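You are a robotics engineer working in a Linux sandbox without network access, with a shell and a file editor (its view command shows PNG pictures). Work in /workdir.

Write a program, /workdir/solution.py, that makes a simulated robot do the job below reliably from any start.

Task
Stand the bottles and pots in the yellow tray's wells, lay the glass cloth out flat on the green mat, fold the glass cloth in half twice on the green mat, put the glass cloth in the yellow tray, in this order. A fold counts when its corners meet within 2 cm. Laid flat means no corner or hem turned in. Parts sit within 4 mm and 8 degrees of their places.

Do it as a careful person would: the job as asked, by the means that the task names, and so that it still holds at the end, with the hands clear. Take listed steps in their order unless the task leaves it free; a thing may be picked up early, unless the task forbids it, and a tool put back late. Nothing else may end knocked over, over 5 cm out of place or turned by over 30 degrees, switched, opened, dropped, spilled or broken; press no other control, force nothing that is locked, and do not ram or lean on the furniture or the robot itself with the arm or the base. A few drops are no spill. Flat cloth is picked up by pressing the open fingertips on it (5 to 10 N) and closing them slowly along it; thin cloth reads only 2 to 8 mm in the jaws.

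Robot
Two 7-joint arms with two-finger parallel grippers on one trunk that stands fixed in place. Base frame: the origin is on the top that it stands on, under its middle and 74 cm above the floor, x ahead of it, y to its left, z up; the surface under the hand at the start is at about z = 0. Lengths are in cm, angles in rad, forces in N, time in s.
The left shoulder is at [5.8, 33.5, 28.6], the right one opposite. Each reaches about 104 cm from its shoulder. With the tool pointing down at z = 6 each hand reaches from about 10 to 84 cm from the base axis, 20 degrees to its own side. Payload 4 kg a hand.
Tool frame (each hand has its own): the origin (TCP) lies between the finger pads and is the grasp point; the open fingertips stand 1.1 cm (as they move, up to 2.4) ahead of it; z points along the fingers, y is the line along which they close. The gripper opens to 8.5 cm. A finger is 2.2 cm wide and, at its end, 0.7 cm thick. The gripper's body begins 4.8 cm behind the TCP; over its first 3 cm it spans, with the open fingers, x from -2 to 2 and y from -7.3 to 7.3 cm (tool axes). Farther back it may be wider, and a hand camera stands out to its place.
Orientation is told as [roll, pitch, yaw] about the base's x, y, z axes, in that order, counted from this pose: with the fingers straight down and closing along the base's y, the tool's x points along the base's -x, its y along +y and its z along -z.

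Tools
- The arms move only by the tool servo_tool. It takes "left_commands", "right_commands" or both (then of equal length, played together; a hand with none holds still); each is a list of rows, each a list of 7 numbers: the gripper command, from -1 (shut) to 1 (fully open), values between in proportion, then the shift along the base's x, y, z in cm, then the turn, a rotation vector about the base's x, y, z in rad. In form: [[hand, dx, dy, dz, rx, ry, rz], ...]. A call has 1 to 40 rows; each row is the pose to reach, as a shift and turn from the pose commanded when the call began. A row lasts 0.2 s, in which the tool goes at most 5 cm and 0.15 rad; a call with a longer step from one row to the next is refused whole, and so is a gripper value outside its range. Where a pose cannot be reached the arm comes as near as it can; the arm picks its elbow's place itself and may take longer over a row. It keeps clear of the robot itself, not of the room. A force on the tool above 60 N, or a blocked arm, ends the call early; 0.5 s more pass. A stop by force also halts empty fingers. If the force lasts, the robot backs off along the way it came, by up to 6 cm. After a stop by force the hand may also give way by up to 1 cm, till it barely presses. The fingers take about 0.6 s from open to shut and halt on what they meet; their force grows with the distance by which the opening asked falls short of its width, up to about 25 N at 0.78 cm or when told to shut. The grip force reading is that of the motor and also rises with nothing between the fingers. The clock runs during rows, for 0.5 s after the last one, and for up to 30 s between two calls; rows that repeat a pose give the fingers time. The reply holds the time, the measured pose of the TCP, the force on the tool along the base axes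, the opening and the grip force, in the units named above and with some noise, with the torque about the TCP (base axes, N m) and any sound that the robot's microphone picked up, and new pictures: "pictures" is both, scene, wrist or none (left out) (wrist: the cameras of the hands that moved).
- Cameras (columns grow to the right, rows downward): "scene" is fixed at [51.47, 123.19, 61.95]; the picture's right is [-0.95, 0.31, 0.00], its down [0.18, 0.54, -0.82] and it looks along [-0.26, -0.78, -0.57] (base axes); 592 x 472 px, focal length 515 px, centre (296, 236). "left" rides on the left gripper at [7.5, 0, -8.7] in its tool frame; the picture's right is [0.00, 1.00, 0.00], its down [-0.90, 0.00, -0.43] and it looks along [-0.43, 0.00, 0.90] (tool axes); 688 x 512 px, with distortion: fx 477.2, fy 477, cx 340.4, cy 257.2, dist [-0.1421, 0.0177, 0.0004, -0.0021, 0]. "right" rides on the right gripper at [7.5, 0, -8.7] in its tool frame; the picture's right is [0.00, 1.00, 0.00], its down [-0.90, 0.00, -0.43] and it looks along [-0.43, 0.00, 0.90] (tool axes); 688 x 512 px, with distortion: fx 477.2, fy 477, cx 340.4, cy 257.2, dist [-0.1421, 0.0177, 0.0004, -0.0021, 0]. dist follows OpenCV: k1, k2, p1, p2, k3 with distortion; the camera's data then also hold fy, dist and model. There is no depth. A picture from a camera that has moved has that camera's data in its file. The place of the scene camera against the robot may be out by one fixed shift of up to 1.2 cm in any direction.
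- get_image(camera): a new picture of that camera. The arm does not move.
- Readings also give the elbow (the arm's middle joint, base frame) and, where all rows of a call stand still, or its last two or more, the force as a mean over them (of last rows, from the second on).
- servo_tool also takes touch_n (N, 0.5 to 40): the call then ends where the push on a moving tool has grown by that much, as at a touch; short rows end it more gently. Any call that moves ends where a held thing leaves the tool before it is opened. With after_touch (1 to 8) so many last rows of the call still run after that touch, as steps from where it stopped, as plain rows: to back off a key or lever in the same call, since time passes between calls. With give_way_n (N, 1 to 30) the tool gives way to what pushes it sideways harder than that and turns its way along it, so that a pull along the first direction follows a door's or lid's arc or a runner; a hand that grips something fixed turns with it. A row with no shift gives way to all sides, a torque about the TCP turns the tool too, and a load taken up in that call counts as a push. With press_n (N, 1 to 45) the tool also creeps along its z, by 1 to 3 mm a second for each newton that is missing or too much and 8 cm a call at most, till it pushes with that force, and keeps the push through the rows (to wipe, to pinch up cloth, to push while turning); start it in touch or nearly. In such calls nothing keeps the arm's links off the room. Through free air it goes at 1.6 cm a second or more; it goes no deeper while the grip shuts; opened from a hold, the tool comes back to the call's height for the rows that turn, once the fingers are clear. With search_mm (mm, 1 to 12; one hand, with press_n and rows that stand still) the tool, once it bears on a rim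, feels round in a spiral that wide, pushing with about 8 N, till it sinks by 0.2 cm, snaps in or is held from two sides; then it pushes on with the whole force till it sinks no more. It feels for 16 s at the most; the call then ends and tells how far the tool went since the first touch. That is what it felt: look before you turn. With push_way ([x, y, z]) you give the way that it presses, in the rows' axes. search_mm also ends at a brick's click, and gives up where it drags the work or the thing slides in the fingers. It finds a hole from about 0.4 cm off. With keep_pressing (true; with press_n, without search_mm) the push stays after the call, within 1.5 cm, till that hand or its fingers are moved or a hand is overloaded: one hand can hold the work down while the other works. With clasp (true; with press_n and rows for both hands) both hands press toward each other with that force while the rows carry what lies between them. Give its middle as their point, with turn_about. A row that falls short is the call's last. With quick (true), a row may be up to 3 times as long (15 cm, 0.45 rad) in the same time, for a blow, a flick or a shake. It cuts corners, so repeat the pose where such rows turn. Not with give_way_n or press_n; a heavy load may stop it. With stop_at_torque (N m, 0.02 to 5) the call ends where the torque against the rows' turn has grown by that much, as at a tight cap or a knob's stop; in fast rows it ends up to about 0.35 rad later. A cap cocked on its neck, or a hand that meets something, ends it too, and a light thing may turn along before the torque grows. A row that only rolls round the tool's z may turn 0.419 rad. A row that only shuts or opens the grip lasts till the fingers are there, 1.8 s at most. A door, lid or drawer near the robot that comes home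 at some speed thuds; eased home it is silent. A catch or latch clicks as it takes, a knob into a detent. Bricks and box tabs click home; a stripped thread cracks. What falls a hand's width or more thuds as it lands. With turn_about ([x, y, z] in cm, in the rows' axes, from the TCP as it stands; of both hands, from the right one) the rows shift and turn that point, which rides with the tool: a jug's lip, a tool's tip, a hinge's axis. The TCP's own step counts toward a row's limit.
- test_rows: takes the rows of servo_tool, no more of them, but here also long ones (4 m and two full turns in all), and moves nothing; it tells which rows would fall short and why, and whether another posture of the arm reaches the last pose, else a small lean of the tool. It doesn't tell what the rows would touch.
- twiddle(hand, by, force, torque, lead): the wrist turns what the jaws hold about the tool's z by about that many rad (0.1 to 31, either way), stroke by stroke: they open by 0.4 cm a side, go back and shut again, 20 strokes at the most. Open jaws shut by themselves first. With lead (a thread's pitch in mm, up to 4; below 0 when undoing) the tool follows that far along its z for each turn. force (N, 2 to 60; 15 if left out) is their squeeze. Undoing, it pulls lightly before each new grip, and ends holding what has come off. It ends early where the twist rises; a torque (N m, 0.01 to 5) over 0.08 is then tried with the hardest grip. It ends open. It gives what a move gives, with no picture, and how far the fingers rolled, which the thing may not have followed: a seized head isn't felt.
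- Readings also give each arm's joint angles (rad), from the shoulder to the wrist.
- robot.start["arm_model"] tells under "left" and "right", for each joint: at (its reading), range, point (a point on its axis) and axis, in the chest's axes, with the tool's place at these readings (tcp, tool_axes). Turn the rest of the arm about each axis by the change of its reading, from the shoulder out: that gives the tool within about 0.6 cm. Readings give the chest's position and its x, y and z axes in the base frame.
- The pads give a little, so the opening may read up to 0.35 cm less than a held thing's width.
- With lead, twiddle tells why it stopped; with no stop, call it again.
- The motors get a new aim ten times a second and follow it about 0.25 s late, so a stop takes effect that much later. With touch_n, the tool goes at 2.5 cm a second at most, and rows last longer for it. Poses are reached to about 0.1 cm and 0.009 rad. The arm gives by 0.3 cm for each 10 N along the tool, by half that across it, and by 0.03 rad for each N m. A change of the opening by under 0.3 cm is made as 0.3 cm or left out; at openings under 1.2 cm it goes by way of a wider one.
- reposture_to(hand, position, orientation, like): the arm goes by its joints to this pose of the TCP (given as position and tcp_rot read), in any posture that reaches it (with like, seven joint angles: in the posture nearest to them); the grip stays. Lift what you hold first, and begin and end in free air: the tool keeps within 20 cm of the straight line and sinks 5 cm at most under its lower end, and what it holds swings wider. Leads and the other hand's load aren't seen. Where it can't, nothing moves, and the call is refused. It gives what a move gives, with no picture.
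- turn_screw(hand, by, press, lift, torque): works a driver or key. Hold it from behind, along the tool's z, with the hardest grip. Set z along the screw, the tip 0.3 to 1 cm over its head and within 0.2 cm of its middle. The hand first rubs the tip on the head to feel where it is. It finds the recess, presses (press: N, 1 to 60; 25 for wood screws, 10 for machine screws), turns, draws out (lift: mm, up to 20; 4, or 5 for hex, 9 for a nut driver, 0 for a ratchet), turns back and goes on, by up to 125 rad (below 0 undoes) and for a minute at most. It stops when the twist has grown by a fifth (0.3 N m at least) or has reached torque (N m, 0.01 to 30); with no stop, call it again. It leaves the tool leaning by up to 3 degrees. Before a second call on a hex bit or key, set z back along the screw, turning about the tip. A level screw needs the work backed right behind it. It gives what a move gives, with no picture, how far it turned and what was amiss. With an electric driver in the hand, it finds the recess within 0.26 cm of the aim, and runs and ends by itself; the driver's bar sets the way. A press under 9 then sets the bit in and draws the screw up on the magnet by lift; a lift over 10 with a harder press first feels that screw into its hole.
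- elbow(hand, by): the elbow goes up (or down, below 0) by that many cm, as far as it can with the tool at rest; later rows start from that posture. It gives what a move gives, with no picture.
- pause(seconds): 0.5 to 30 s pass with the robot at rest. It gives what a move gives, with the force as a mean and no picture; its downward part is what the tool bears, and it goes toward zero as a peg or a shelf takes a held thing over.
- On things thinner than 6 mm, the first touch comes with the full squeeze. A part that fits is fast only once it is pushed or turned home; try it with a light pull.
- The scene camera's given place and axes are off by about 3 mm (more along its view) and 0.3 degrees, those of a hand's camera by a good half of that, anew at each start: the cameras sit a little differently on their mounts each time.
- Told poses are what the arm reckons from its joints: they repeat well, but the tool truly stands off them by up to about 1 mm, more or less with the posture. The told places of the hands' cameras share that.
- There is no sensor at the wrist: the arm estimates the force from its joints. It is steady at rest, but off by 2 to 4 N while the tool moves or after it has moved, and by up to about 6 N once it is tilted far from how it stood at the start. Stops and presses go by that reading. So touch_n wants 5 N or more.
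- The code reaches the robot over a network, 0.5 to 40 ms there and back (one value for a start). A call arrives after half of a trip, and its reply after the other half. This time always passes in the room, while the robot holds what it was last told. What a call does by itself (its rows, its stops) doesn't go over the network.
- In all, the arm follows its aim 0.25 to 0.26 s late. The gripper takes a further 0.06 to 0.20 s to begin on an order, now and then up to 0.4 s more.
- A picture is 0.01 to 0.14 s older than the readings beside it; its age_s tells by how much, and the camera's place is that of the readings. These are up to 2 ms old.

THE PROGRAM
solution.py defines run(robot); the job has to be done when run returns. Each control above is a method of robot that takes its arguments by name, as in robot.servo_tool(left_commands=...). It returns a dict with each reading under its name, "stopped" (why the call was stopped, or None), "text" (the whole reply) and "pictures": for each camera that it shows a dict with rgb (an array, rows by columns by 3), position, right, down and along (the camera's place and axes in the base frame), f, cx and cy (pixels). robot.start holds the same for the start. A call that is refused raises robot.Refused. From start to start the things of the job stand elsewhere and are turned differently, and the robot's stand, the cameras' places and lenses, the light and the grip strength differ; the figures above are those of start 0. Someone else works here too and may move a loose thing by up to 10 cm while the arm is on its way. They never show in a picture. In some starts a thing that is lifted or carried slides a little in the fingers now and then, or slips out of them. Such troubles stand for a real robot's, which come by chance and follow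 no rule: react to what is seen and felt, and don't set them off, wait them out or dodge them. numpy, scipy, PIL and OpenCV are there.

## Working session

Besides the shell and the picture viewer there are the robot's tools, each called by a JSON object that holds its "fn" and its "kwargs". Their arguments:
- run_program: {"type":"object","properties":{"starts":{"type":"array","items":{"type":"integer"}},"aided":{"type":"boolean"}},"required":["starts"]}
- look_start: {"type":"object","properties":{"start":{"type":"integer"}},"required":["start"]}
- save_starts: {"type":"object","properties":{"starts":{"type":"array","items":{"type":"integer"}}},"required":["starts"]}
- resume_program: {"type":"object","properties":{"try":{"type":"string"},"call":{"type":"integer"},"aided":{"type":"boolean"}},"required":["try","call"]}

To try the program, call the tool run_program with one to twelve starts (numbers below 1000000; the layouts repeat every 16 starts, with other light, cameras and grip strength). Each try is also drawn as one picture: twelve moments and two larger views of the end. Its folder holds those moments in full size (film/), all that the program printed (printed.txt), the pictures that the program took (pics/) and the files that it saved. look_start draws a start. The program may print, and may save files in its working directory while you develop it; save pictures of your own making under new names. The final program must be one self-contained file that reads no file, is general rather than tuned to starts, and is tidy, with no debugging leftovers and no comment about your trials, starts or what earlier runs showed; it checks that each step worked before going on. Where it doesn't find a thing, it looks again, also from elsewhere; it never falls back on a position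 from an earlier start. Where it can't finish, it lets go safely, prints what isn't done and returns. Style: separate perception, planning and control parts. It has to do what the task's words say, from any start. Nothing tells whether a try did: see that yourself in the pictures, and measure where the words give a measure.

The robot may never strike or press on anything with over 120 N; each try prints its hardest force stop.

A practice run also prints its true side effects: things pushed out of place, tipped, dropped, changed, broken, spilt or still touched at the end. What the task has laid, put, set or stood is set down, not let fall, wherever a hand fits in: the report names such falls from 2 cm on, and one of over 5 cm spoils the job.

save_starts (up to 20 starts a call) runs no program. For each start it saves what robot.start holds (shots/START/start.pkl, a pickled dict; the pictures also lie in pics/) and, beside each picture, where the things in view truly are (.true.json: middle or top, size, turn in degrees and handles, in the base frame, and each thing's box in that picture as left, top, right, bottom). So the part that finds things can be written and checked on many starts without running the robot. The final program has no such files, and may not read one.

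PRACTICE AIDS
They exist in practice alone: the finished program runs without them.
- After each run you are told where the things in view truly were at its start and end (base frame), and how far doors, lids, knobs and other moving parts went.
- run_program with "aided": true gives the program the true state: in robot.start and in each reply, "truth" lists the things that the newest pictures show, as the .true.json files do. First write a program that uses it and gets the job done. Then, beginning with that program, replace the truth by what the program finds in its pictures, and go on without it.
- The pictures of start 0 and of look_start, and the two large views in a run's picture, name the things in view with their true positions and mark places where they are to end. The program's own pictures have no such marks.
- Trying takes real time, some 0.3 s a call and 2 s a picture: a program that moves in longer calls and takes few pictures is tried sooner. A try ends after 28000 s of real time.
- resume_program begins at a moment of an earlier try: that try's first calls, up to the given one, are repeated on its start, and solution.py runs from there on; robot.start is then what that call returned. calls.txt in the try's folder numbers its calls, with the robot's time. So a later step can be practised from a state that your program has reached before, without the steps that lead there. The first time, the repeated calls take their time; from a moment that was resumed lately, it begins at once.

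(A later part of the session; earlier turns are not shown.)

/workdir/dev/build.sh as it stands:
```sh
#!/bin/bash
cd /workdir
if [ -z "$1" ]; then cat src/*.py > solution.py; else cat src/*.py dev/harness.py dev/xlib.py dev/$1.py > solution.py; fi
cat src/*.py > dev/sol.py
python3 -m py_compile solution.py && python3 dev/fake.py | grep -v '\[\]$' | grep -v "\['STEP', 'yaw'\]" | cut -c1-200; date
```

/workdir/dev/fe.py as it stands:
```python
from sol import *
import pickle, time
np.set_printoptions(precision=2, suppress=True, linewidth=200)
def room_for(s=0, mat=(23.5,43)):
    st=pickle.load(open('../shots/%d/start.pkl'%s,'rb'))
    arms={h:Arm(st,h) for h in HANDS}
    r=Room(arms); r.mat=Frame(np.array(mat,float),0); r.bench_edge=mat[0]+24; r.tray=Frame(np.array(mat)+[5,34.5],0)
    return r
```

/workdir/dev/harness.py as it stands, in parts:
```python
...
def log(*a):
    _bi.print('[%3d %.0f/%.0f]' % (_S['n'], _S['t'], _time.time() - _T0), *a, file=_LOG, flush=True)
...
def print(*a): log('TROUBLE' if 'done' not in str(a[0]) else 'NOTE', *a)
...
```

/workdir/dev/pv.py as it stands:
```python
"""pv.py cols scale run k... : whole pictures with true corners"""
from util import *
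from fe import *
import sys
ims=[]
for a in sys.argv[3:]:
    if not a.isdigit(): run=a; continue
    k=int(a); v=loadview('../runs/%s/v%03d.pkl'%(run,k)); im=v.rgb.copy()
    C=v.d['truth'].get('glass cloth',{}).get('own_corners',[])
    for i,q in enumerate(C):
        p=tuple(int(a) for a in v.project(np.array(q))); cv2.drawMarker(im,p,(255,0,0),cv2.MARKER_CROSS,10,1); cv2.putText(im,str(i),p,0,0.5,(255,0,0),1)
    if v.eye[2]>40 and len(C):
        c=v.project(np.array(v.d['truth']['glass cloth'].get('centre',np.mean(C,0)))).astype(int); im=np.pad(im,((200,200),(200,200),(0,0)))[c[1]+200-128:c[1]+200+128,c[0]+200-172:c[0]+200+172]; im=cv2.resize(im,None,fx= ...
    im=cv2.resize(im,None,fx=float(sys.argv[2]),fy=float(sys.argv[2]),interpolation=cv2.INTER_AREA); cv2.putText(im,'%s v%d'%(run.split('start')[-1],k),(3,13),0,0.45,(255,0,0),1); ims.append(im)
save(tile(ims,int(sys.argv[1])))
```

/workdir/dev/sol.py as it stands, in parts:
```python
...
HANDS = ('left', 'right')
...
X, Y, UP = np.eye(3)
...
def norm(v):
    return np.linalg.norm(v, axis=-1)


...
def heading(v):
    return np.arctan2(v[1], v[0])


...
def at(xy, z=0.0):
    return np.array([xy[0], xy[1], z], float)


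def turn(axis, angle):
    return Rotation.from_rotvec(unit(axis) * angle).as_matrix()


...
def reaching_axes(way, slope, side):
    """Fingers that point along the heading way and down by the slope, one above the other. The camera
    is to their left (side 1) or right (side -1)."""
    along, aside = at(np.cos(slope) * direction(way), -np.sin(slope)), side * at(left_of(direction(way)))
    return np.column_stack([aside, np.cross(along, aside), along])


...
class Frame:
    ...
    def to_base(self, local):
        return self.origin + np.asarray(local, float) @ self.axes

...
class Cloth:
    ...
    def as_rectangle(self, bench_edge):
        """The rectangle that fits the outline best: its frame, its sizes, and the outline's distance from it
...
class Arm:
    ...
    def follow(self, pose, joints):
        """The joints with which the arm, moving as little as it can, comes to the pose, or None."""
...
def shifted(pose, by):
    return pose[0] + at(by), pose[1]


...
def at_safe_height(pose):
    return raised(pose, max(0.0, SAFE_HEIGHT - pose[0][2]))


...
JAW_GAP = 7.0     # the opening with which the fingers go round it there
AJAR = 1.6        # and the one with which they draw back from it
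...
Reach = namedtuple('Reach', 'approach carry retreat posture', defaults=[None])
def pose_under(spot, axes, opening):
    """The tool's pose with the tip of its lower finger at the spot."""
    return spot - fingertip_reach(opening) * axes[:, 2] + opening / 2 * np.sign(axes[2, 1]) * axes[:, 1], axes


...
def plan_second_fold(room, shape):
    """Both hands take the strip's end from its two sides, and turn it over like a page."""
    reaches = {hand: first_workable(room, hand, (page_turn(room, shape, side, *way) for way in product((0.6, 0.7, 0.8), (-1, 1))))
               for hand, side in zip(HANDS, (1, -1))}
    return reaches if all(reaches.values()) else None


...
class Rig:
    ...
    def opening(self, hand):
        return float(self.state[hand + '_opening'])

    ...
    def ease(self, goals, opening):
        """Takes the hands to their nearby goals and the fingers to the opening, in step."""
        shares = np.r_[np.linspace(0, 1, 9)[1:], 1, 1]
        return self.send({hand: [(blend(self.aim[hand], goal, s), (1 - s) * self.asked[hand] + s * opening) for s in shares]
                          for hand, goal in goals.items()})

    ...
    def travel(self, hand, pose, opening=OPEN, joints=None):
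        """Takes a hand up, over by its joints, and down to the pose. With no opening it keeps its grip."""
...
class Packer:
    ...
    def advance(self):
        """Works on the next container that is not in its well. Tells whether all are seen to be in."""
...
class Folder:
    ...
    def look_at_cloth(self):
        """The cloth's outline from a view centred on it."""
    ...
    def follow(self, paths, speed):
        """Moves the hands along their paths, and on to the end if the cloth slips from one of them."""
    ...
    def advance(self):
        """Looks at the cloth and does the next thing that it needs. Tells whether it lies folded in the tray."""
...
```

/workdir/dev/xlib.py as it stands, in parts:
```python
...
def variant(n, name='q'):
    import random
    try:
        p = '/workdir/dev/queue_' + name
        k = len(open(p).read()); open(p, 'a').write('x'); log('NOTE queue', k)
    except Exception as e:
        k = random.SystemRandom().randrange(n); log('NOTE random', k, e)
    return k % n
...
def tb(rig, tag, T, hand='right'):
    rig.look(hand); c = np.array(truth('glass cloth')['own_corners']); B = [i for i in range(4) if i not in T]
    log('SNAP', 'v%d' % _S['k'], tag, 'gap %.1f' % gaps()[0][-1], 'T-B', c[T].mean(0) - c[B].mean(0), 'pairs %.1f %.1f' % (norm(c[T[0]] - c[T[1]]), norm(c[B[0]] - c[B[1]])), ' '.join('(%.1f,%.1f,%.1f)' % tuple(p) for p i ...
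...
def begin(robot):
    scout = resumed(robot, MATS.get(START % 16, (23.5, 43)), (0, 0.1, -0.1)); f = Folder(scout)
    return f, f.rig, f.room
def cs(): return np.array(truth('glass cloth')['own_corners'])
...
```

View /tmp/m.png

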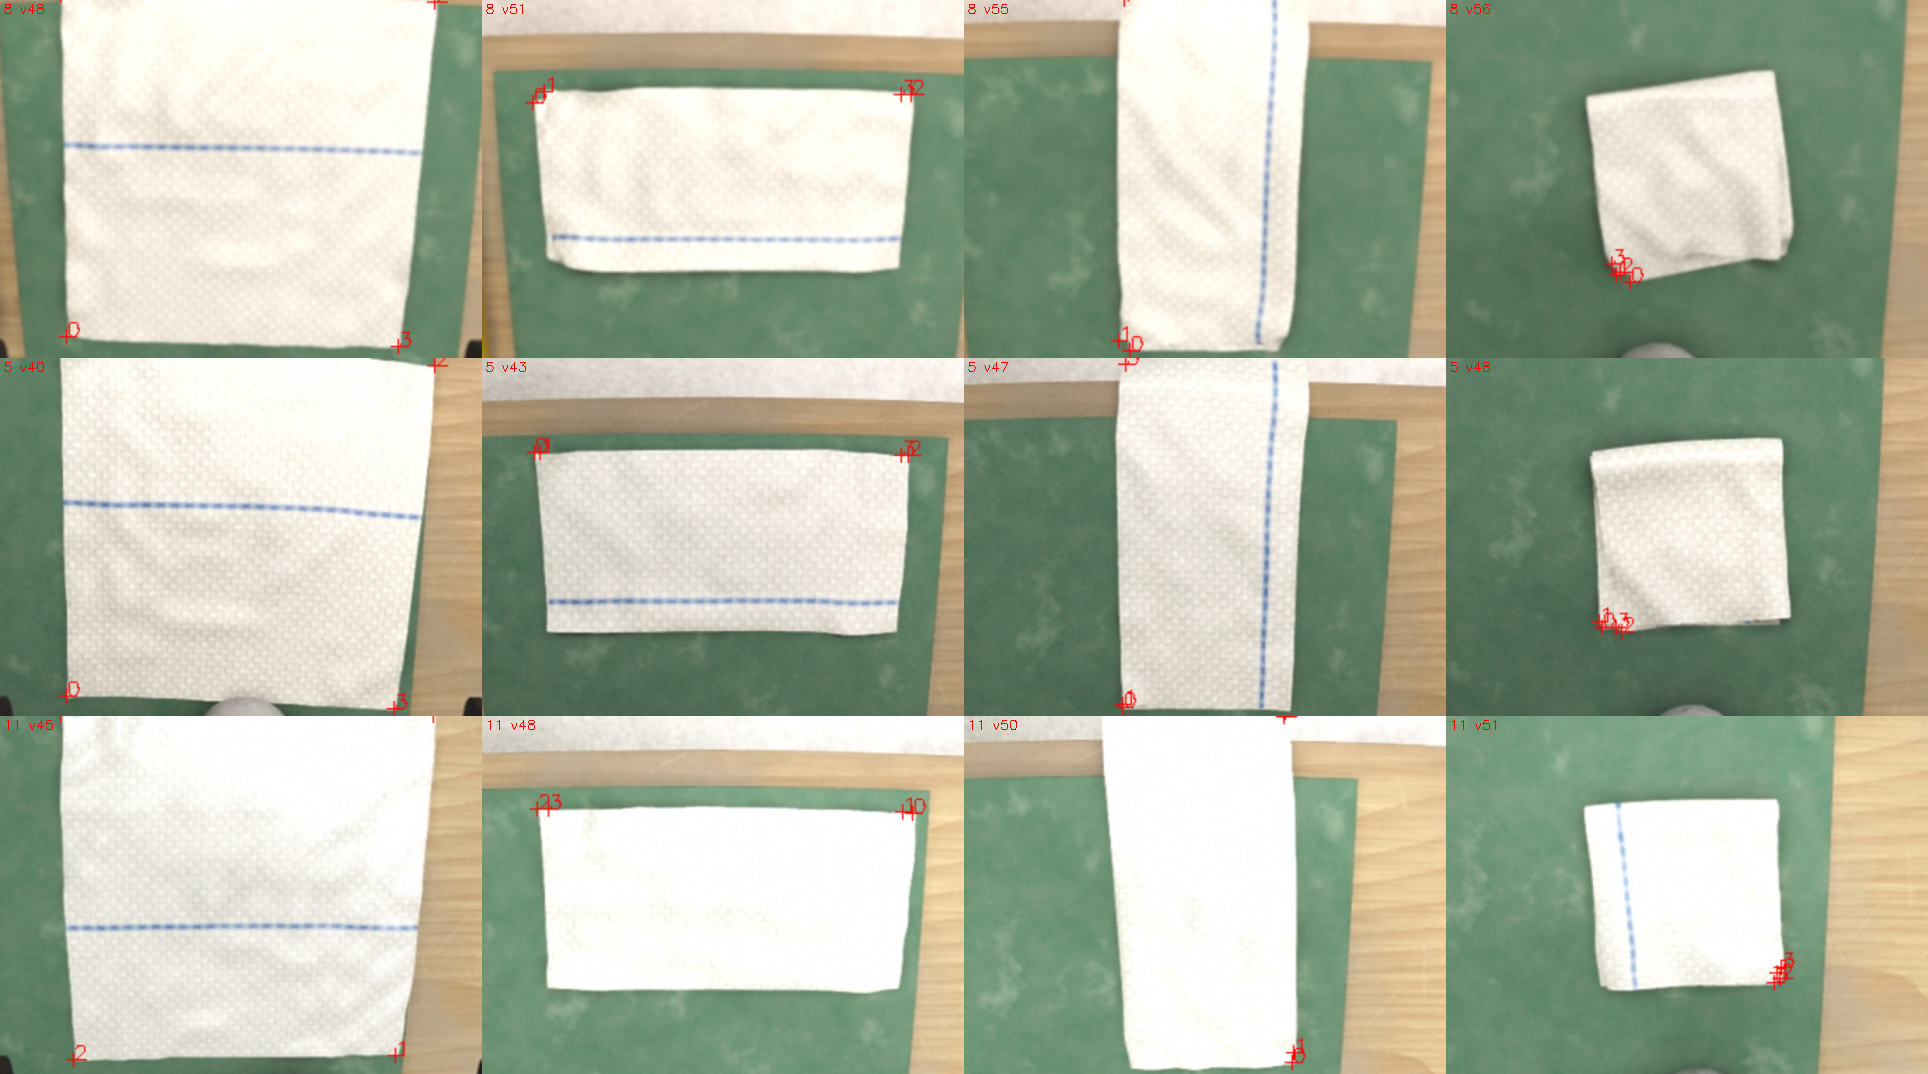

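```bash
cd /workdir/dev; cat > f2.py <<'E'
"""f2.py pattern: first and second folds: displacement of corners"""
import sys,glob,re,ast,numpy as np
np.set_printoptions(precision=1,suppress=True,linewidth=200,floatmode='fixed',sign=' ')
def nums(s): return [float(x) for x in re.findall(r'-?\d+\.?\d*(?:e-?\d+)?',s)]
for pat in sys.argv[1:]:
  for run in sorted(glob.glob('/workdir/runs/'+pat),key=lambda r:(r.split('_start')[0],int(r.split('start')[1]))):
    prev=None; ease=[]
    try: L=open(run+'/log.txt').readlines()
    except: continue
    for l in L:
        b=l.split('] ',1)[-1].strip()
        if b.startswith('EASE'): ease.append(nums(b)[1:])
        if b.startswith('look_at_cloth') and '->' in b and "'(F(" in b:
            m=re.search(r"'v(\d+)', (\d+), ",b); t=re.search(r"\((\d[\d.]*), (\[\[.*\]\])\)",b)
            if not t: continue
            C=np.array(ast.literal_eval(t.group(2))); sh=nums(b.split("'(F(")[1].split("'")[0])
            if prev and ease and len(ease[0])==2 and prev[1][3]>30 and prev[1][4]<17:
                P,s=prev; T=np.argsort(P[:,0])[2:]; B=np.argsort(P[:,0])[:2]; side=np.sign(P[:,1].mean()-s[1])
                f=lambda v:v*[1,side,1]
                print(run.split('/')[-1],'v'+m.group(1),'open side %+d'%side,'yaw %.2f>%.2f'%(s[2],sh[2]),'Bmove',f((C-P)[B].mean(0))[:2],'T-B',f(C[T].mean(0)-C[B].mean(0)),'before',f(P[T].mean(0)-P[B].mean(0)-31.2*np.r_[np.cos(s[2]),np.sin(s[2]),0])[:2],'gap %.1f'%np.linalg.norm(C[:,None]-C[None],axis=-1).max(),'%.1fx%.1f m%.1f'%tuple(sh[3:6]),ease)
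            prev=C,sh; ease=[]
E
python3 f2.py '04*' '05*'
```

```text
047_start2 v13 open side -1 yaw 0.05>0.06 Bmove [ 2.4  1.6] T-B [-3.4 -1.2  0.4] before [-0.5  0.1] gap 4.0 16.9x16.4 m1.1 [[0.21, 0.21], [2.43, 2.43]]
048_start2 v13 open side -1 yaw 0.04>0.03 Bmove [ 0.0  0.3] T-B [-1.1 -0.9  0.7] before [-0.4  0.1] gap 1.8 15.8x16.2 m0.6 [[0.21, 0.21], [2.43, 2.43]]
049_start2 v18 open side -1 yaw 0.02>0.04 Bmove [ 0.0  0.6] T-B [ 0.1 -0.2  1.0] before [-0.3  0.0] gap 1.1 15.8x16.0 m0.2 [[0.21, 0.25], [1.56, 1.6]]
050_start2 v18 open side -1 yaw 0.02>0.05 Bmove [-0.2  0.6] T-B [ 0.5  0.0  1.1] before [-0.3  0.0] gap 1.4 15.8x16.1 m0.2 [[0.21, 0.25], [1.63, 1.6]]
051_start2 v18 open side -1 yaw 0.02>0.01 Bmove [ 0.1  0.3] T-B [-0.7 -1.4  0.7] before [-0.3  0.1] gap 1.9 15.8x16.3 m0.3 [[0.21, 0.21], [1.2, 1.23]]
054_start2 v51 open side +1 yaw -0.05>0.01 Bmove [-0.2 -0.2] T-B [-0.3  0.0  0.9] before [-0.5  0.6] gap 1.6 15.8x16.0 m0.2 [[0.21, 0.21], [1.63, 1.67]]
054_start3 v61 open side +1 yaw -0.01>-0.04 Bmove [-0.1  0.3] T-B [ 1.3 -1.1  1.1] before [-1.7 -0.4] gap 4.2 15.9x16.4 m0.3 [[0.22, 0.18], [1.44, 1.66]]
054_start5 v48 open side +1 yaw -0.01>0.06 Bmove [-0.6  0.1] T-B [-0.3 -1.6  0.4] before [-0.6 -0.4] gap 2.1 15.8x16.3 m0.4 [[0.19, 0.26], [1.57, 1.44]]
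054_start6 v48 open side -1 yaw 0.02>-0.02 Bmove [-0.4 -0.6] T-B [ 0.0  0.3  0.2] before [-0.5  0.1] gap 0.7 15.7x16.2 m0.5 [[0.28, 0.2], [1.6, 1.6]]
054_start7 v47 open side -1 yaw 0.03>0.08 Bmove [ 0.2  0.3] T-B [ 0.6  0.2  0.5] before [-0.8 -0.4] gap 1.1 16.1x16.4 m0.4 [[0.2, 0.24], [1.55, 1.64]]
054_start8 v56 open side +1 yaw -0.02>0.15 Bmove [-1.9 -2.9] T-B [ 1.2  0.6  1.5] before [-0.2 -0.2] gap 3.0 16.1x16.5 m0.7 [[0.19, 0.19], [1.55, 1.61]]
054_start9 v44 open side +1 yaw -0.04>-0.02 Bmove [-0.5  0.1] T-B [ 0.5  0.0  0.2] before [-0.4 -0.0] gap 0.9 16.0x16.1 m0.2 [[0.2, 0.2], [1.65, 1.59]]
054_start10 v46 open side +1 yaw -0.02>0.01 Bmove [-0.1  0.1] T-B [ 0.1 -0.5  0.4] before [-0.7  0.0] gap 1.0 15.9x16.1 m0.2 [[0.19, 0.19], [1.66, 1.6]]
054_start11 v51 open side -1 yaw 0.05>0.05 Bmove [-0.4  0.2] T-B [ 0.6  0.4  0.4] before [-0.8 -0.1] gap 1.6 15.9x16.1 m0.4 [[0.21, 0.21], [1.56, 1.64]]
```

```bash
cd /workdir/dev; cat >> xlib.py <<'E'
def fold2_watch(f):
    """logs top-minus-bottom at each stage of the second fold"""
    rig = f.rig; P = cs(); T = list(np.argsort(P[:, 0])[2:])
    ease, try_move = rig.ease, rig.try_move; st = {'stage': 0}
    def note(tag):
        for h in HANDS: tb(rig, tag + '-' + h[0] + ' %.2f' % rig.opening(h), T, h)
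    def e(goals, opening):
        if opening > 0: note('landed')
        r = ease(goals, opening); note('eased%.0f' % opening); st['stage'] = 2 if opening > 0 else 1
        return r
    def m(paths, *a, **k):
        if st['stage'] != 2: return try_move(paths, *a, **k)
        st['stage'] = 3
        for i in range(len(next(iter(paths.values())))):
            r = try_move({h: p[i:i + 1] for h, p in paths.items()}, *a, **k); note('back%d' % i)
        return r
    rig.ease, rig.try_move = e, m
E
cat > x24.py <<'E'
def run(robot):
    try:
        f, rig, room = begin(robot); f.folds = 1; f.expected = np.array([room.bench_edge - 13.5, 33.]); f.look_at_cloth()
        fold2_watch(f); f.advance(); f.look_at_cloth()
    except Exception: log(_tb.format_exc())
E
./build.sh x24
```

```text
unused: ['aimed', 'both', 'do_cloth', 'drag', 'filmed', 'level_axes', 'pinch_corner', 'press_corner', 'rel', 'scene', 'shake', 'side_camera', 'slerp', 'swivel', 'tips_at', 'variant', 'watcher']
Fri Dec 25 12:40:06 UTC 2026
```

{"fn": "resume_program", "kwargs": {"try": "054_start5", "call": 293, "aided": true}}

```text
start 5: the program ran to its end; ended at 705 s after 40 calls; force stops 0; side effects: none; picture: runs/057_start5/film.png
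truly, at the start (base frame, cm): resin bottle middle [16.9, 12.1, 4.1], turned 111.0 degrees; hardener bottle middle [8.8, 62.7, 3.3], turned -131.0 degrees; pigment pot middle [7.8, 10.8, 2.1], turned -74.0 degrees; gel coat pot middle [6.8, 78.8, 2.4], turned 139.0 degrees; glass cloth middle [30.2, 3.5, 1.7], its own corners [[26.4, 1.2, 2.8], [26.2, 9.3, 1.5], [26.7, 8.5, 1.8], [39.9, -8.0, 0.1]], 28% lying open; green mat top [23.5, 38.0, 0.3], turned -90.0 degrees; yellow tray top [32.1, 72.5, 0.4], turned -90.0 degrees; shackle pack middle [28.5, -20.0, 0.8], turned 5.0 degrees; yellow tray middle [28.5, 72.5, 1.2], turned 90.0 degrees; brown mailer right inner wall middle [32.0, -31.6, 0.2], turned to 0.0 degrees (shut 90.0, open 0.0)
truly, at the end (base frame, cm): resin bottle middle [17.6, 65.2, 4.5], turned -115.0 degrees; hardener bottle middle [17.7, 70.0, 3.7], turned -116.0 degrees; pigment pot middle [17.7, 74.6, 2.5], turned 17.0 degrees; gel coat pot middle [17.8, 80.2, 2.8], turned 124.0 degrees; glass cloth middle [25.5, 33.6, 0.7], its own corners [[17.4, 41.0, 0.4], [18.0, 41.1, 0.8], [17.1, 39.1, 0.5], [17.9, 39.8, 0.9]], 27% lying open; green mat top [23.5, 38.0, 0.3], turned -90.0 degrees; yellow tray top [32.1, 72.7, 0.4], turned -91.0 degrees; brown mailer right front ear middle [40.4, -39.6, 0.2], turned to -0.0 degrees (shut 90.0, open 0.0); brown mailer front wall middle [40.5, -51.0, 0.2], turned to 0.0 degrees (shut 90.0, open 0.0); brown mailer middle [32.0, -51.0, 0.2], turned 90.0 degrees; brown mailer right outer wall middle [32.0, -38.5, 0.2], turned to -0.0 degrees (shut 90.0, open 0.0); brown mailer right wall top middle [32.0, -35.0, 0.2], turned to 0.0 degrees (shut 90.0, open 0.0); brown mailer right inner wall middle [32.0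, -31.6, 0.2], turned to 0.0 degrees (shut 90.0, open 0.0); brown mailer right back ear middle [23.6, -39.6, 0.2], turned to 0.0 degrees (shut 90.0, open 0.0); brown mailer back wall middle [23.4, -51.0, 0.2], turned to -0.0 degrees (shut 90.0, open 0.0); brown mailer left front ear middle [40.4, -62.4, 0.2], turned to -0.0 degrees (shut 90.0, open 0.0)
truly, parts that move: brown mailer right inner wall turns from 90 (shut) to 0 (open) degrees: 0 at the start, 0 to 0 on the way, 0 at the end; brown mailer right front ear turns from 90 (shut) to 0 (open) degrees: -0 at the start, -0 to -0 on the way, -0 at the end; brown mailer front wall turns from 90 (shut) to 0 (open) degrees: 0 at the start, 0 to 0 on the way, 0 at the end; brown mailer right outer wall turns from 90 (shut) to 0 (open) degrees: -0 at the start, -0 to -0 on the way, -0 at the end; brown mailer right wall top turns from 90 (shut) to 0 (open) degrees: 0 at the start, 0 to 0 on the way, 0 at the end; brown mailer right back ear turns from 90 (shut) to 0 (open) degrees: 0 at the start, 0 to 0 on the way, 0 at the end; brown mailer back wall turns from 90 (shut) to 0 (open) degrees: -0 at the start, -0 to -0 on the way, -0 at the end; brown mailer left front ear turns from 90 (shut) to 0 (open) degrees: -0 at the start, -0 to -0 on the way, -0 at the end
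```

```bash
cd /workdir/dev; grep "SNAP\|look_at\|Error\|SLIDE" ../runs/057_start5/log.txt | cut -c1-220
```

```text
[  2 636/162] look_at_cloth () -> cloth ('v1', 458, 2, '(F([34.01 33.17] -0.015), [31.7  15.78], 0.32, [0.18 0.04 0.31 0.17])', (0.51, [[18.2, 41.0, 0.4], [19.0, 40.9, 1.6], [49.4, 40.2, -1.5], [48.9, 40.2, -1.3]]))
[  4 638/166] look_at_cloth () -> cloth ('v2', 458, 2, '(F([34.01 33.22] -0.014), [31.7  15.78], 0.30, [0.14 0.02 0.36 0.19])', (0.51, [[18.2, 41.0, 0.4], [19.0, 40.9, 1.6], [49.4, 40.2, -1.5], [48.9, 40.2, -1.3]]))
[ 12 667/195] SNAP v3 eased0-l 0.19 gap 31.9 T-B [31.1  -1.2   1.25] pairs 0.7 1.4 (18.2,41.0,0.4) (19.0,40.9,1.6) (50.0,39.8,2.4) (49.4,39.7,2.1)
[ 13 667/197] SNAP v4 eased0-r 0.26 gap 31.9 T-B [31.1  -1.2   1.25] pairs 0.7 1.4 (18.2,41.0,0.4) (19.0,40.9,1.6) (50.0,39.8,2.4) (49.4,39.7,2.1)
[ 16 674/226] SNAP v5 landed-l 0.26 gap 2.9 T-B [ 1.15 -0.4   2.25] pairs 0.1 0.8 (17.8,40.9,0.4) (18.4,41.0,0.9) (19.2,40.6,2.9) (19.3,40.5,2.9)
[ 17 674/228] SNAP v6 landed-r 0.29 gap 2.9 T-B [ 1.2  -0.4   2.25] pairs 0.1 0.7 (17.8,40.9,0.4) (18.3,41.0,0.9) (19.2,40.6,2.9) (19.3,40.5,2.9)
[ 19 680/244] SNAP v7 eased2-l 1.73 gap 2.2 T-B [-0.25 -1.75  0.5 ] pairs 1.2 0.7 (17.4,41.0,0.4) (18.0,41.1,0.7) (17.1,39.1,0.6) (17.8,39.5,1.5)
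[ 20 680/246] SNAP v8 eased2-r 1.44 gap 2.2 T-B [-0.25 -1.75  0.5 ] pairs 1.2 0.7 (17.4,41.0,0.4) (18.0,41.1,0.7) (17.1,39.1,0.6) (17.8,39.5,1.5)
[ 22 681/250] SNAP v9 back0-l 1.73 gap 2.3 T-B [-0.25 -1.8   0.5 ] pairs 1.2 1.0 (17.4,41.0,0.4) (18.1,41.1,1.1) (17.1,39.1,0.8) (17.9,39.4,1.7)
[ 23 681/251] SNAP v10 back0-r 1.44 gap 2.2 T-B [-0.25 -1.8   0.6 ] pairs 1.2 1.0 (17.4,41.0,0.4) (18.1,41.1,1.1) (17.1,39.1,0.9) (17.9,39.4,1.8)
[ 25 683/257] SNAP v11 back1-l 1.73 gap 2.2 T-B [-0.2 -1.6  0.1] pairs 1.1 0.7 (17.4,41.0,0.4) (18.0,41.1,0.8) (17.1,39.1,0.5) (17.9,39.8,0.9)
[ 26 683/258] SNAP v12 back1-r 1.44 gap 2.2 T-B [-0.2 -1.6  0.1] pairs 1.1 0.7 (17.4,41.0,0.4) (18.0,41.1,0.8) (17.1,39.1,0.5) (17.9,39.8,0.9)
[ 28 685/261] SNAP v13 back2-l 1.73 gap 2.2 T-B [-0.2 -1.6  0.1] pairs 1.1 0.7 (17.4,41.0,0.4) (18.0,41.1,0.8) (17.1,39.1,0.5) (17.9,39.8,0.9)
[ 29 685/262] SNAP v14 back2-r 1.44 gap 2.2 T-B [-0.2 -1.6  0.1] pairs 1.1 0.7 (17.4,41.0,0.4) (18.0,41.1,0.8) (17.1,39.1,0.5) (17.9,39.8,0.9)
[ 40 705/276] look_at_cloth () -> cloth ('v15', 255, 4, '(F([25.58 33.47] 0.076), [15.83 16.14], 0.33, [0.27 0.33 0.45 0.33])', (0.27, [[17.4, 41.0, 0.4], [18.0, 41.1, 0.8], [17.1, 39.1, 0.5], [17.9, 39.8, 0.9]]))
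```

```bash
cd /workdir/dev; python3 pv.py 4 0.7 057_start5 3 4 5 6 7 8 11 12
```

```text
(no output)
```

View /tmp/m.png

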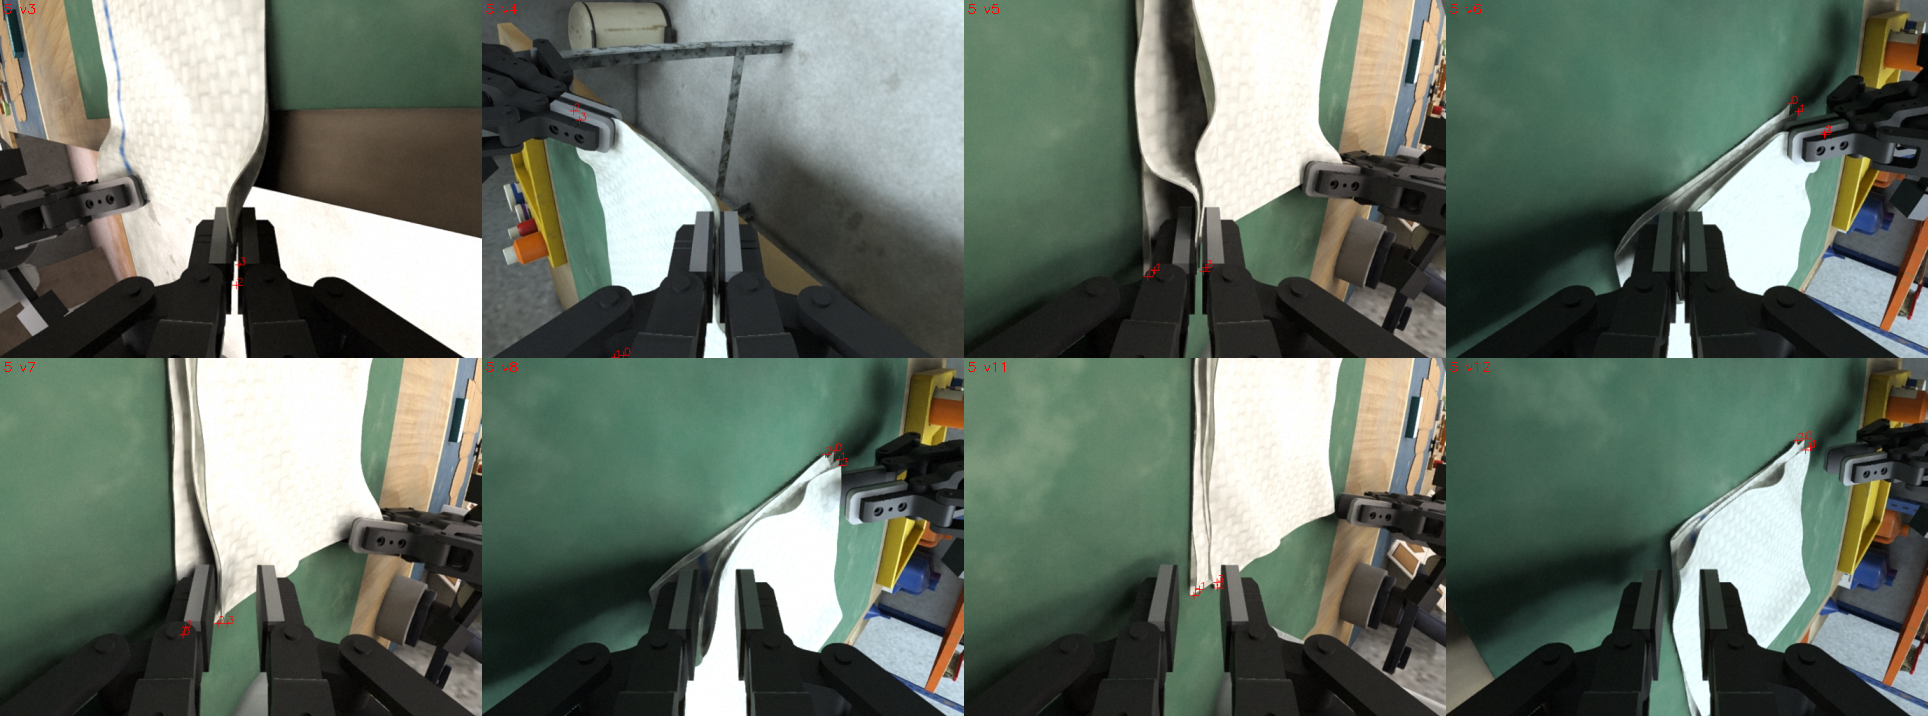

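```bash
cd /workdir/dev; cat > x25.py <<'E'
VARS = [dict(order=['right', 'left']), dict(order=['right', 'left'], spread=0.0, short=0.0), dict(order=None, spread=0.0), dict(order=['right', 'left'], spread=0.0, short=0.3, depth=2.0, land=0.6)]
OPT = dict(order=None, spread=0.35, short=0.7, depth=2.8, land=0.8)
def page_turn(room, shape, side, slope, camera):
    frame, (length, width) = shape.frame, shape.size
    outward, aside = side * frame.axes[1], side * (width / 2 - OPT['depth'])
    half = (room.bench_edge + 1.7 - frame.to_base((0, aside))[0]) / frame.axes[0, 0]
    def place(share):
        angle = np.pi * share
        axes = reaching_axes(heading(-outward) - side * (0.05 + 0.15 * np.cos(angle)), slope, camera) @ turn(UP, side * angle)
        local = half * np.cos(angle) + OPT['short'] * share, aside + OPT['spread'] * side * share ** 4
        return at(frame.to_base(local), 0.35 * length * abs(np.sin(angle)) ** (1 + share / 2) + 0.5 + OPT['land'] * share), axes
    (start, first), (end, last) = place(0), place(1)
    under = pose_under(start + at(1.3 * outward, -4.0), first, JAW_GAP)
    approach = [at_safe_height(shifted(under, 5 * outward)), shifted(under, 5 * outward), under, pose_under(start, first, JAW_GAP)]
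    carry = [pose_under(*place(share), 0.0) for share in np.linspace(0, 1, 15)]
    retreat = [pose_under(end + at(way * outward, z), last, AJAR) for way, z in ((0, 0.1), (1, 0.3), (4.5, 0.5), (7, 6))]
    return Reach(approach, carry, retreat)
def fold_two(f):
    rig, room = f.rig, f.room
    shape = f.look_at_cloth().as_rectangle(room.bench_edge); P = cs(); T = list(np.argsort(P[:, 0])[2:])
    reaches = plan_second_fold(room, shape)
    for hand in sorted(reaches): rig.travel(hand, reaches[hand].approach[0], JAW_GAP, reaches[hand].posture)
    rig.try_move({hand: reach.approach[1:] for hand, reach in reaches.items()}, speed=8, touch_n=20)
    rig.ease({hand: reach.carry[0] for hand, reach in reaches.items()}, 0.0)
    f.expected = np.mean([reach.carry[-1][0][:2] for reach in reaches.values()], axis=0)
    f.follow({hand: reach.carry[1:] for hand, reach in reaches.items()}, 9); tb(rig, 'landed', T, 'left')
    order = OPT['order'] and (OPT['order'] if P[:, 1].mean() > shape.frame.origin[1] else OPT['order'][::-1])
    for hands in ([[h] for h in order] if order else [HANDS]):
        rig.ease({h: reaches[h].retreat[0] for h in hands}, AJAR); tb(rig, 'eased' + hands[0], T, 'left')
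        rig.try_move({h: reaches[h].retreat[1:] for h in hands}, speed=5); tb(rig, 'back' + hands[0], T, 'right')
    f.look_at_cloth()
def run(robot):
    try:
        f, rig, room = begin(robot); f.folds = 1; f.expected = np.array([room.bench_edge - 13.5, 33.])
        OPT.update(VARS[variant(len(VARS), 'f2')]); log('NOTE', OPT)
        fold_two(f)
    except Exception: log(_tb.format_exc())
E
rm -f queue_f2; touch queue_f2; ./build.sh x25
```

```text
unused: ['aimed', 'both', 'do_cloth', 'drag', 'filmed', 'fold2_watch', 'level_axes', 'pinch_corner', 'press_corner', 'rel', 'scene', 'shake', 'side_camera', 'slerp', 'swivel', 'tips_at', 'watcher']
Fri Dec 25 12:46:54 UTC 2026
```

{"fn": "resume_program", "kwargs": {"try": "054_start5", "call": 293, "aided": true}}

```text
start 5: the program ran to its end; ended at 704 s after 30 calls; force stops 0; side effects: none; picture: runs/058_start5/film.png
truly, at the start (base frame, cm): resin bottle middle [16.9, 12.1, 4.1], turned 111.0 degrees; hardener bottle middle [8.8, 62.7, 3.3], turned -131.0 degrees; pigment pot middle [7.8, 10.8, 2.1], turned -74.0 degrees; gel coat pot middle [6.8, 78.8, 2.4], turned 139.0 degrees; glass cloth middle [30.2, 3.5, 1.7], its own corners [[26.4, 1.2, 2.8], [26.2, 9.3, 1.5], [26.7, 8.5, 1.8], [39.9, -8.0, 0.1]], 28% lying open; green mat top [23.5, 38.0, 0.3], turned -90.0 degrees; yellow tray top [32.1, 72.5, 0.4], turned -90.0 degrees; shackle pack middle [28.5, -20.0, 0.8], turned 5.0 degrees; yellow tray middle [28.5, 72.5, 1.2], turned 90.0 degrees; brown mailer right inner wall middle [32.0, -31.6, 0.2], turned to 0.0 degrees (shut 90.0, open 0.0)
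truly, at the end (base frame, cm): resin bottle middle [17.6, 65.2, 4.5], turned -115.0 degrees; hardener bottle middle [17.7, 70.0, 3.7], turned -116.0 degrees; pigment pot middle [17.7, 74.6, 2.5], turned 17.0 degrees; gel coat pot middle [17.8, 80.2, 2.8], turned 124.0 degrees; glass cloth middle [25.6, 34.5, 0.7], its own corners [[17.8, 41.9, 0.4], [18.4, 42.1, 0.6], [18.4, 42.5, 0.7], [19.0, 42.4, 1.0]], 27% lying open; green mat top [23.5, 38.0, 0.3], turned -90.0 degrees; yellow tray top [32.1, 72.7, 0.4], turned -91.0 degrees; brown mailer right front ear middle [40.4, -39.6, 0.2], turned to -0.0 degrees (shut 90.0, open 0.0); brown mailer front wall middle [40.5, -51.0, 0.2], turned to 0.0 degrees (shut 90.0, open 0.0); brown mailer middle [32.0, -51.0, 0.2], turned 90.0 degrees; brown mailer right outer wall middle [32.0, -38.5, 0.2], turned to -0.0 degrees (shut 90.0, open 0.0); brown mailer right wall top middle [32.0, -35.0, 0.2], turned to 0.0 degrees (shut 90.0, open 0.0); brown mailer right inner wall middle [32.0, -31.6, 0.2], turned to 0.0 degrees (shut 90.0, open 0.0); brown mailer right back ear middle [23.6, -39.6, 0.2], turned to 0.0 degrees (shut 90.0, open 0.0); brown mailer back wall middle [23.4, -51.0, 0.2], turned to -0.0 degrees (shut 90.0, open 0.0); brown mailer left front ear middle [40.4, -62.4, 0.2], turned to -0.0 degrees (shut 90.0, open 0.0)
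truly, parts that move: brown mailer right inner wall turns from 90 (shut) to 0 (open) degrees: 0 at the start, 0 to 0 on the way, 0 at the end; brown mailer right front ear turns from 90 (shut) to 0 (open) degrees: -0 at the start, -0 to -0 on the way, -0 at the end; brown mailer front wall turns from 90 (shut) to 0 (open) degrees: 0 at the start, 0 to 0 on the way, 0 at the end; brown mailer right outer wall turns from 90 (shut) to 0 (open) degrees: -0 at the start, -0 to -0 on the way, -0 at the end; brown mailer right wall top turns from 90 (shut) to 0 (open) degrees: 0 at the start, 0 to 0 on the way, 0 at the end; brown mailer right back ear turns from 90 (shut) to 0 (open) degrees: 0 at the start, 0 to 0 on the way, 0 at the end; brown mailer back wall turns from 90 (shut) to 0 (open) degrees: -0 at the start, -0 to -0 on the way, -0 at the end; brown mailer left front ear turns from 90 (shut) to 0 (open) degrees: -0 at the start, -0 to -0 on the way, -0 at the end
```

{"fn": "resume_program", "kwargs": {"try": "054_start5", "call": 293, "aided": true}}

```text
start 5: the program ran to its end; ended at 703 s after 31 calls; force stops 0; side effects: none; picture: runs/059_start5/film.png
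truly, at the start (base frame, cm): resin bottle middle [16.9, 12.1, 4.1], turned 111.0 degrees; hardener bottle middle [8.8, 62.7, 3.3], turned -131.0 degrees; pigment pot middle [7.8, 10.8, 2.1], turned -74.0 degrees; gel coat pot middle [6.8, 78.8, 2.4], turned 139.0 degrees; glass cloth middle [30.2, 3.5, 1.7], its own corners [[26.4, 1.2, 2.8], [26.2, 9.3, 1.5], [26.7, 8.5, 1.8], [39.9, -8.0, 0.1]], 28% lying open; green mat top [23.5, 38.0, 0.3], turned -90.0 degrees; yellow tray top [32.1, 72.5, 0.4], turned -90.0 degrees; shackle pack middle [28.5, -20.0, 0.8], turned 5.0 degrees; yellow tray middle [28.5, 72.5, 1.2], turned 90.0 degrees; brown mailer right inner wall middle [32.0, -31.6, 0.2], turned to 0.0 degrees (shut 90.0, open 0.0)
truly, at the end (base frame, cm): resin bottle middle [17.6, 65.2, 4.5], turned -115.0 degrees; hardener bottle middle [17.7, 70.0, 3.7], turned -116.0 degrees; pigment pot middle [17.7, 74.6, 2.5], turned 17.0 degrees; gel coat pot middle [17.8, 80.2, 2.8], turned 124.0 degrees; glass cloth middle [25.1, 34.3, 0.7], its own corners [[17.5, 41.6, 0.4], [18.0, 41.7, 0.7], [17.7, 42.1, 1.3], [18.1, 41.8, 1.3]], 27% lying open; green mat top [23.5, 38.0, 0.3], turned -90.0 degrees; yellow tray top [32.1, 72.7, 0.4], turned -91.0 degrees; brown mailer right front ear middle [40.4, -39.6, 0.2], turned to -0.0 degrees (shut 90.0, open 0.0); brown mailer front wall middle [40.5, -51.0, 0.2], turned to 0.0 degrees (shut 90.0, open 0.0); brown mailer middle [32.0, -51.0, 0.2], turned 90.0 degrees; brown mailer right outer wall middle [32.0, -38.5, 0.2], turned to -0.0 degrees (shut 90.0, open 0.0); brown mailer right wall top middle [32.0, -35.0, 0.2], turned to 0.0 degrees (shut 90.0, open 0.0); brown mailer right inner wall middle [32.0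, -31.6, 0.2], turned to 0.0 degrees (shut 90.0, open 0.0); brown mailer right back ear middle [23.6, -39.6, 0.2], turned to 0.0 degrees (shut 90.0, open 0.0); brown mailer back wall middle [23.4, -51.0, 0.2], turned to -0.0 degrees (shut 90.0, open 0.0); brown mailer left front ear middle [40.4, -62.4, 0.2], turned to -0.0 degrees (shut 90.0, open 0.0)
truly, parts that move: brown mailer right inner wall turns from 90 (shut) to 0 (open) degrees: 0 at the start, 0 to 0 on the way, 0 at the end; brown mailer right front ear turns from 90 (shut) to 0 (open) degrees: -0 at the start, -0 to -0 on the way, -0 at the end; brown mailer front wall turns from 90 (shut) to 0 (open) degrees: 0 at the start, 0 to 0 on the way, 0 at the end; brown mailer right outer wall turns from 90 (shut) to 0 (open) degrees: -0 at the start, -0 to -0 on the way, -0 at the end; brown mailer right wall top turns from 90 (shut) to 0 (open) degrees: 0 at the start, 0 to 0 on the way, 0 at the end; brown mailer right back ear turns from 90 (shut) to 0 (open) degrees: 0 at the start, 0 to 0 on the way, 0 at the end; brown mailer back wall turns from 90 (shut) to 0 (open) degrees: -0 at the start, -0 to -0 on the way, -0 at the end; brown mailer left front ear turns from 90 (shut) to 0 (open) degrees: -0 at the start, -0 to -0 on the way, -0 at the end
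```

```bash
cd /workdir/dev; for r in 058 059; do grep "SNAP\|look_at\|Error\|NOTE" ../runs/${r}_start5/log.txt | cut -c1-200; done
```

```text
[  0 635/0] NOTE queue 0
[  0 635/0] NOTE {'order': ['right', 'left'], 'spread': 0.35, 'short': 0.7, 'depth': 2.8, 'land': 0.8}
[  2 636/3] look_at_cloth () -> cloth ('v1', 457, 2, '(F([34.01 33.19] -0.015), [31.7  15.76], 0.35, [0.12 0.01 0.3  0.19])', (0.51, [[18.2, 41.0, 0.4], [19.0, 40.9, 1.6], [49.4, 40.2, -1.5], [48.9, 4
[ 12 672/57] SNAP v2 landed gap 3.0 T-B [ 1.25 -0.35  2.3 ] pairs 0.4 0.8 (17.7,40.8,0.4) (18.3,40.9,0.9) (19.1,40.6,3.0) (19.4,40.4,2.9)
[ 14 677/72] SNAP v3 easedright gap 3.2 T-B [ 1.45 -0.4   2.3 ] pairs 0.3 0.7 (17.6,41.6,0.4) (18.2,41.7,0.8) (19.2,41.3,2.9) (19.5,41.2,2.9)
[ 16 680/81] SNAP v4 backright gap 3.2 T-B [ 1.45 -0.4   2.3 ] pairs 0.3 0.7 (17.6,41.6,0.4) (18.2,41.7,0.8) (19.2,41.3,2.9) (19.5,41.2,2.9)
[ 18 683/90] SNAP v5 easedleft gap 4.0 T-B [ 1.5  -0.4   3.15] pairs 0.4 0.8 (17.7,41.7,0.4) (18.3,41.8,0.9) (19.3,41.4,3.8) (19.7,41.3,3.8)
[ 20 686/96] SNAP v6 backleft gap 1.4 T-B [0.6  0.45 0.35] pairs 0.7 0.7 (17.8,41.9,0.4) (18.4,42.1,0.6) (18.4,42.5,0.7) (19.0,42.4,1.0)
[ 30 704/110] look_at_cloth () -> cloth ('v7', 257, 3, '(F([25.63 34.37] -0.020), [15.85 16.3 ], 0.35, [0.26 0.39 0.53 0.44])', (0.27, [[17.8, 41.9, 0.4], [18.4, 42.1, 0.6], [18.4, 42.5, 0.7], [19.0, 
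[  0 635/0] NOTE queue 1
[  0 635/0] NOTE {'order': ['right', 'left'], 'spread': 0.0, 'short': 0.0, 'depth': 2.8, 'land': 0.8}
[  2 636/3] look_at_cloth () -> cloth ('v1', 458, 2, '(F([34.01 33.19] -0.014), [31.7  15.77], 0.35, [0.1  0.01 0.31 0.19])', (0.51, [[18.2, 41.0, 0.4], [19.0, 40.9, 1.6], [49.4, 40.2, -1.5], [48.9, 4
[ 12 671/57] SNAP v2 landed gap 3.0 T-B [ 0.95 -0.45  2.35] pairs 0.2 0.9 (17.4,40.8,0.4) (18.0,40.9,1.0) (18.6,40.5,3.1) (18.7,40.3,3.0)
[ 14 674/68] SNAP v3 easedright gap 2.9 T-B [ 0.9  -0.6   2.25] pairs 0.2 0.9 (17.5,41.5,0.4) (18.1,41.6,1.0) (18.6,41.0,3.0) (18.8,40.9,2.9)
[ 16 677/80] SNAP v4 backright gap 2.9 T-B [ 0.9  -0.6   2.25] pairs 0.2 0.9 (17.5,41.5,0.4) (18.1,41.6,1.0) (18.6,41.0,3.0) (18.8,40.9,2.9)
[ 18 680/89] SNAP v5 easedleft gap 4.3 T-B [ 1.65 -0.65  3.15] pairs 0.4 1.1 (17.5,41.6,0.4) (18.1,41.6,1.3) (19.4,41.1,3.9) (19.5,40.8,4.1)
[ 20 683/97] SNAP v6 backleft gap 1.1 T-B [0.15 0.3  0.75] pairs 0.5 0.6 (17.5,41.6,0.4) (18.0,41.7,0.7) (17.7,42.1,1.3) (18.1,41.8,1.3)
[ 31 703/112] look_at_cloth () -> cloth ('v7', 252, 3, '(F([24.91 34.15] -0.011), [15.66 16.15], 0.53, [0.73 0.28 0.31 0.33])', (0.27, [[17.5, 41.6, 0.4], [18.0, 41.7, 0.7], [17.7, 42.1, 1.3], [18.1, 
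```

```bash
cd /workdir/dev; cat > f1.py <<'E'
"""f1.py pattern: first folds"""
import sys,glob,re,ast,numpy as np
np.set_printoptions(precision=1,suppress=True,linewidth=200,floatmode='fixed',sign=' ')
def nums(s): return [float(x) for x in re.findall(r'-?\d+\.?\d*(?:e-?\d+)?',s)]
for pat in sys.argv[1:]:
  for run in sorted(glob.glob('/workdir/runs/'+pat),key=lambda r:(r.split('_start')[0],int(r.split('start')[1]))):
    prev=None; crease=False; perf=None
    try: L=open(run+'/log.txt').readlines()
    except: continue
    for l in L:
        b=l.split('] ',1)[-1].strip()
        if b.startswith('PICKUP'): crease=b.split()[1]=='crease'
        if b.startswith('PERFORM'): perf=ast.literal_eval(b[8:])
        if b.startswith('PINCH'): pin=nums(b)
        if b.startswith('look_at_cloth') and '->' in b and "'(F(" in b:
            m=re.search(r"'v(\d+)', (\d+), ",b); t=re.search(r"\((\d[\d.]*), (\[\[.*\]\])\)",b)
            if not t: continue
            C=np.array(ast.literal_eval(t.group(2))); sh=nums(b.split("'(F(")[1].split("'")[0])
            if prev and crease:
                P,s=prev; o=np.argsort(P[:,0]); T=o[2:][np.argsort(P[o[2:],1])]; B=o[:2][np.argsort(P[o[:2],1])]
                d=(P[T]-P[B]).mean(0); e=(P[[T[1],B[1]]]-P[[T[0],B[0]]]).mean(0); yaw=(np.arctan2(d[1],d[0])+np.arctan2(-e[0],e[1]))/2
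                print(run.split('/')[-1],'v'+m.group(1),'yaw est %.3f sides %.3f hems %.3f'%(s[2],np.arctan2(d[1],d[0]),np.arctan2(-e[0],e[1])),'c err',np.array(s[:2])-P.mean(0)[:2],'T-B right',(C[T]-C[B])[0],'left',(C[T]-C[B])[1],'%.1fx%.1f m%.1f'%tuple(sh[3:6]),'R',perf['right'][1],'L',perf['left'][1],pin)
            prev=C,sh; crease=False
E
python3 f1.py '03*' '04*' '05*'
```

```text
039_start1 v58 yaw est 0.085 sides 0.089 hems 0.086 c err [-0.1 -0.4] T-B right [-0.1  0.2  0.2] left [-0.1 -0.2  0.1] 16.0x31.8 m0.3 R (-1.49, 0.00) L (-1.49, 0.00) [0.2, 0.2]Traceback (most recent call last):
  File "/workdir/dev/f1.py", line 22, in <module>
    print(run.split('/')[-1],'v'+m.group(1),'yaw est %.3f sides %.3f hems %.3f'%(s[2],np.arctan2(d[1],d[0]),np.arctan2(-e[0],e[1])),'c err',np.array(s[:2])-P.mean(0)[:2],'T-B right',(C[T]-C[B])[0],'left',(C[T]-C[B])[1],'%.1fx%.1f m%.1f'%tuple(sh[3:6]),'R',perf['right'][1],'L',perf['left'][1],pin)
                                                                                                                                                                                                                                                                ~~~~^^^^^^^^^
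KeyError: 'right'
```

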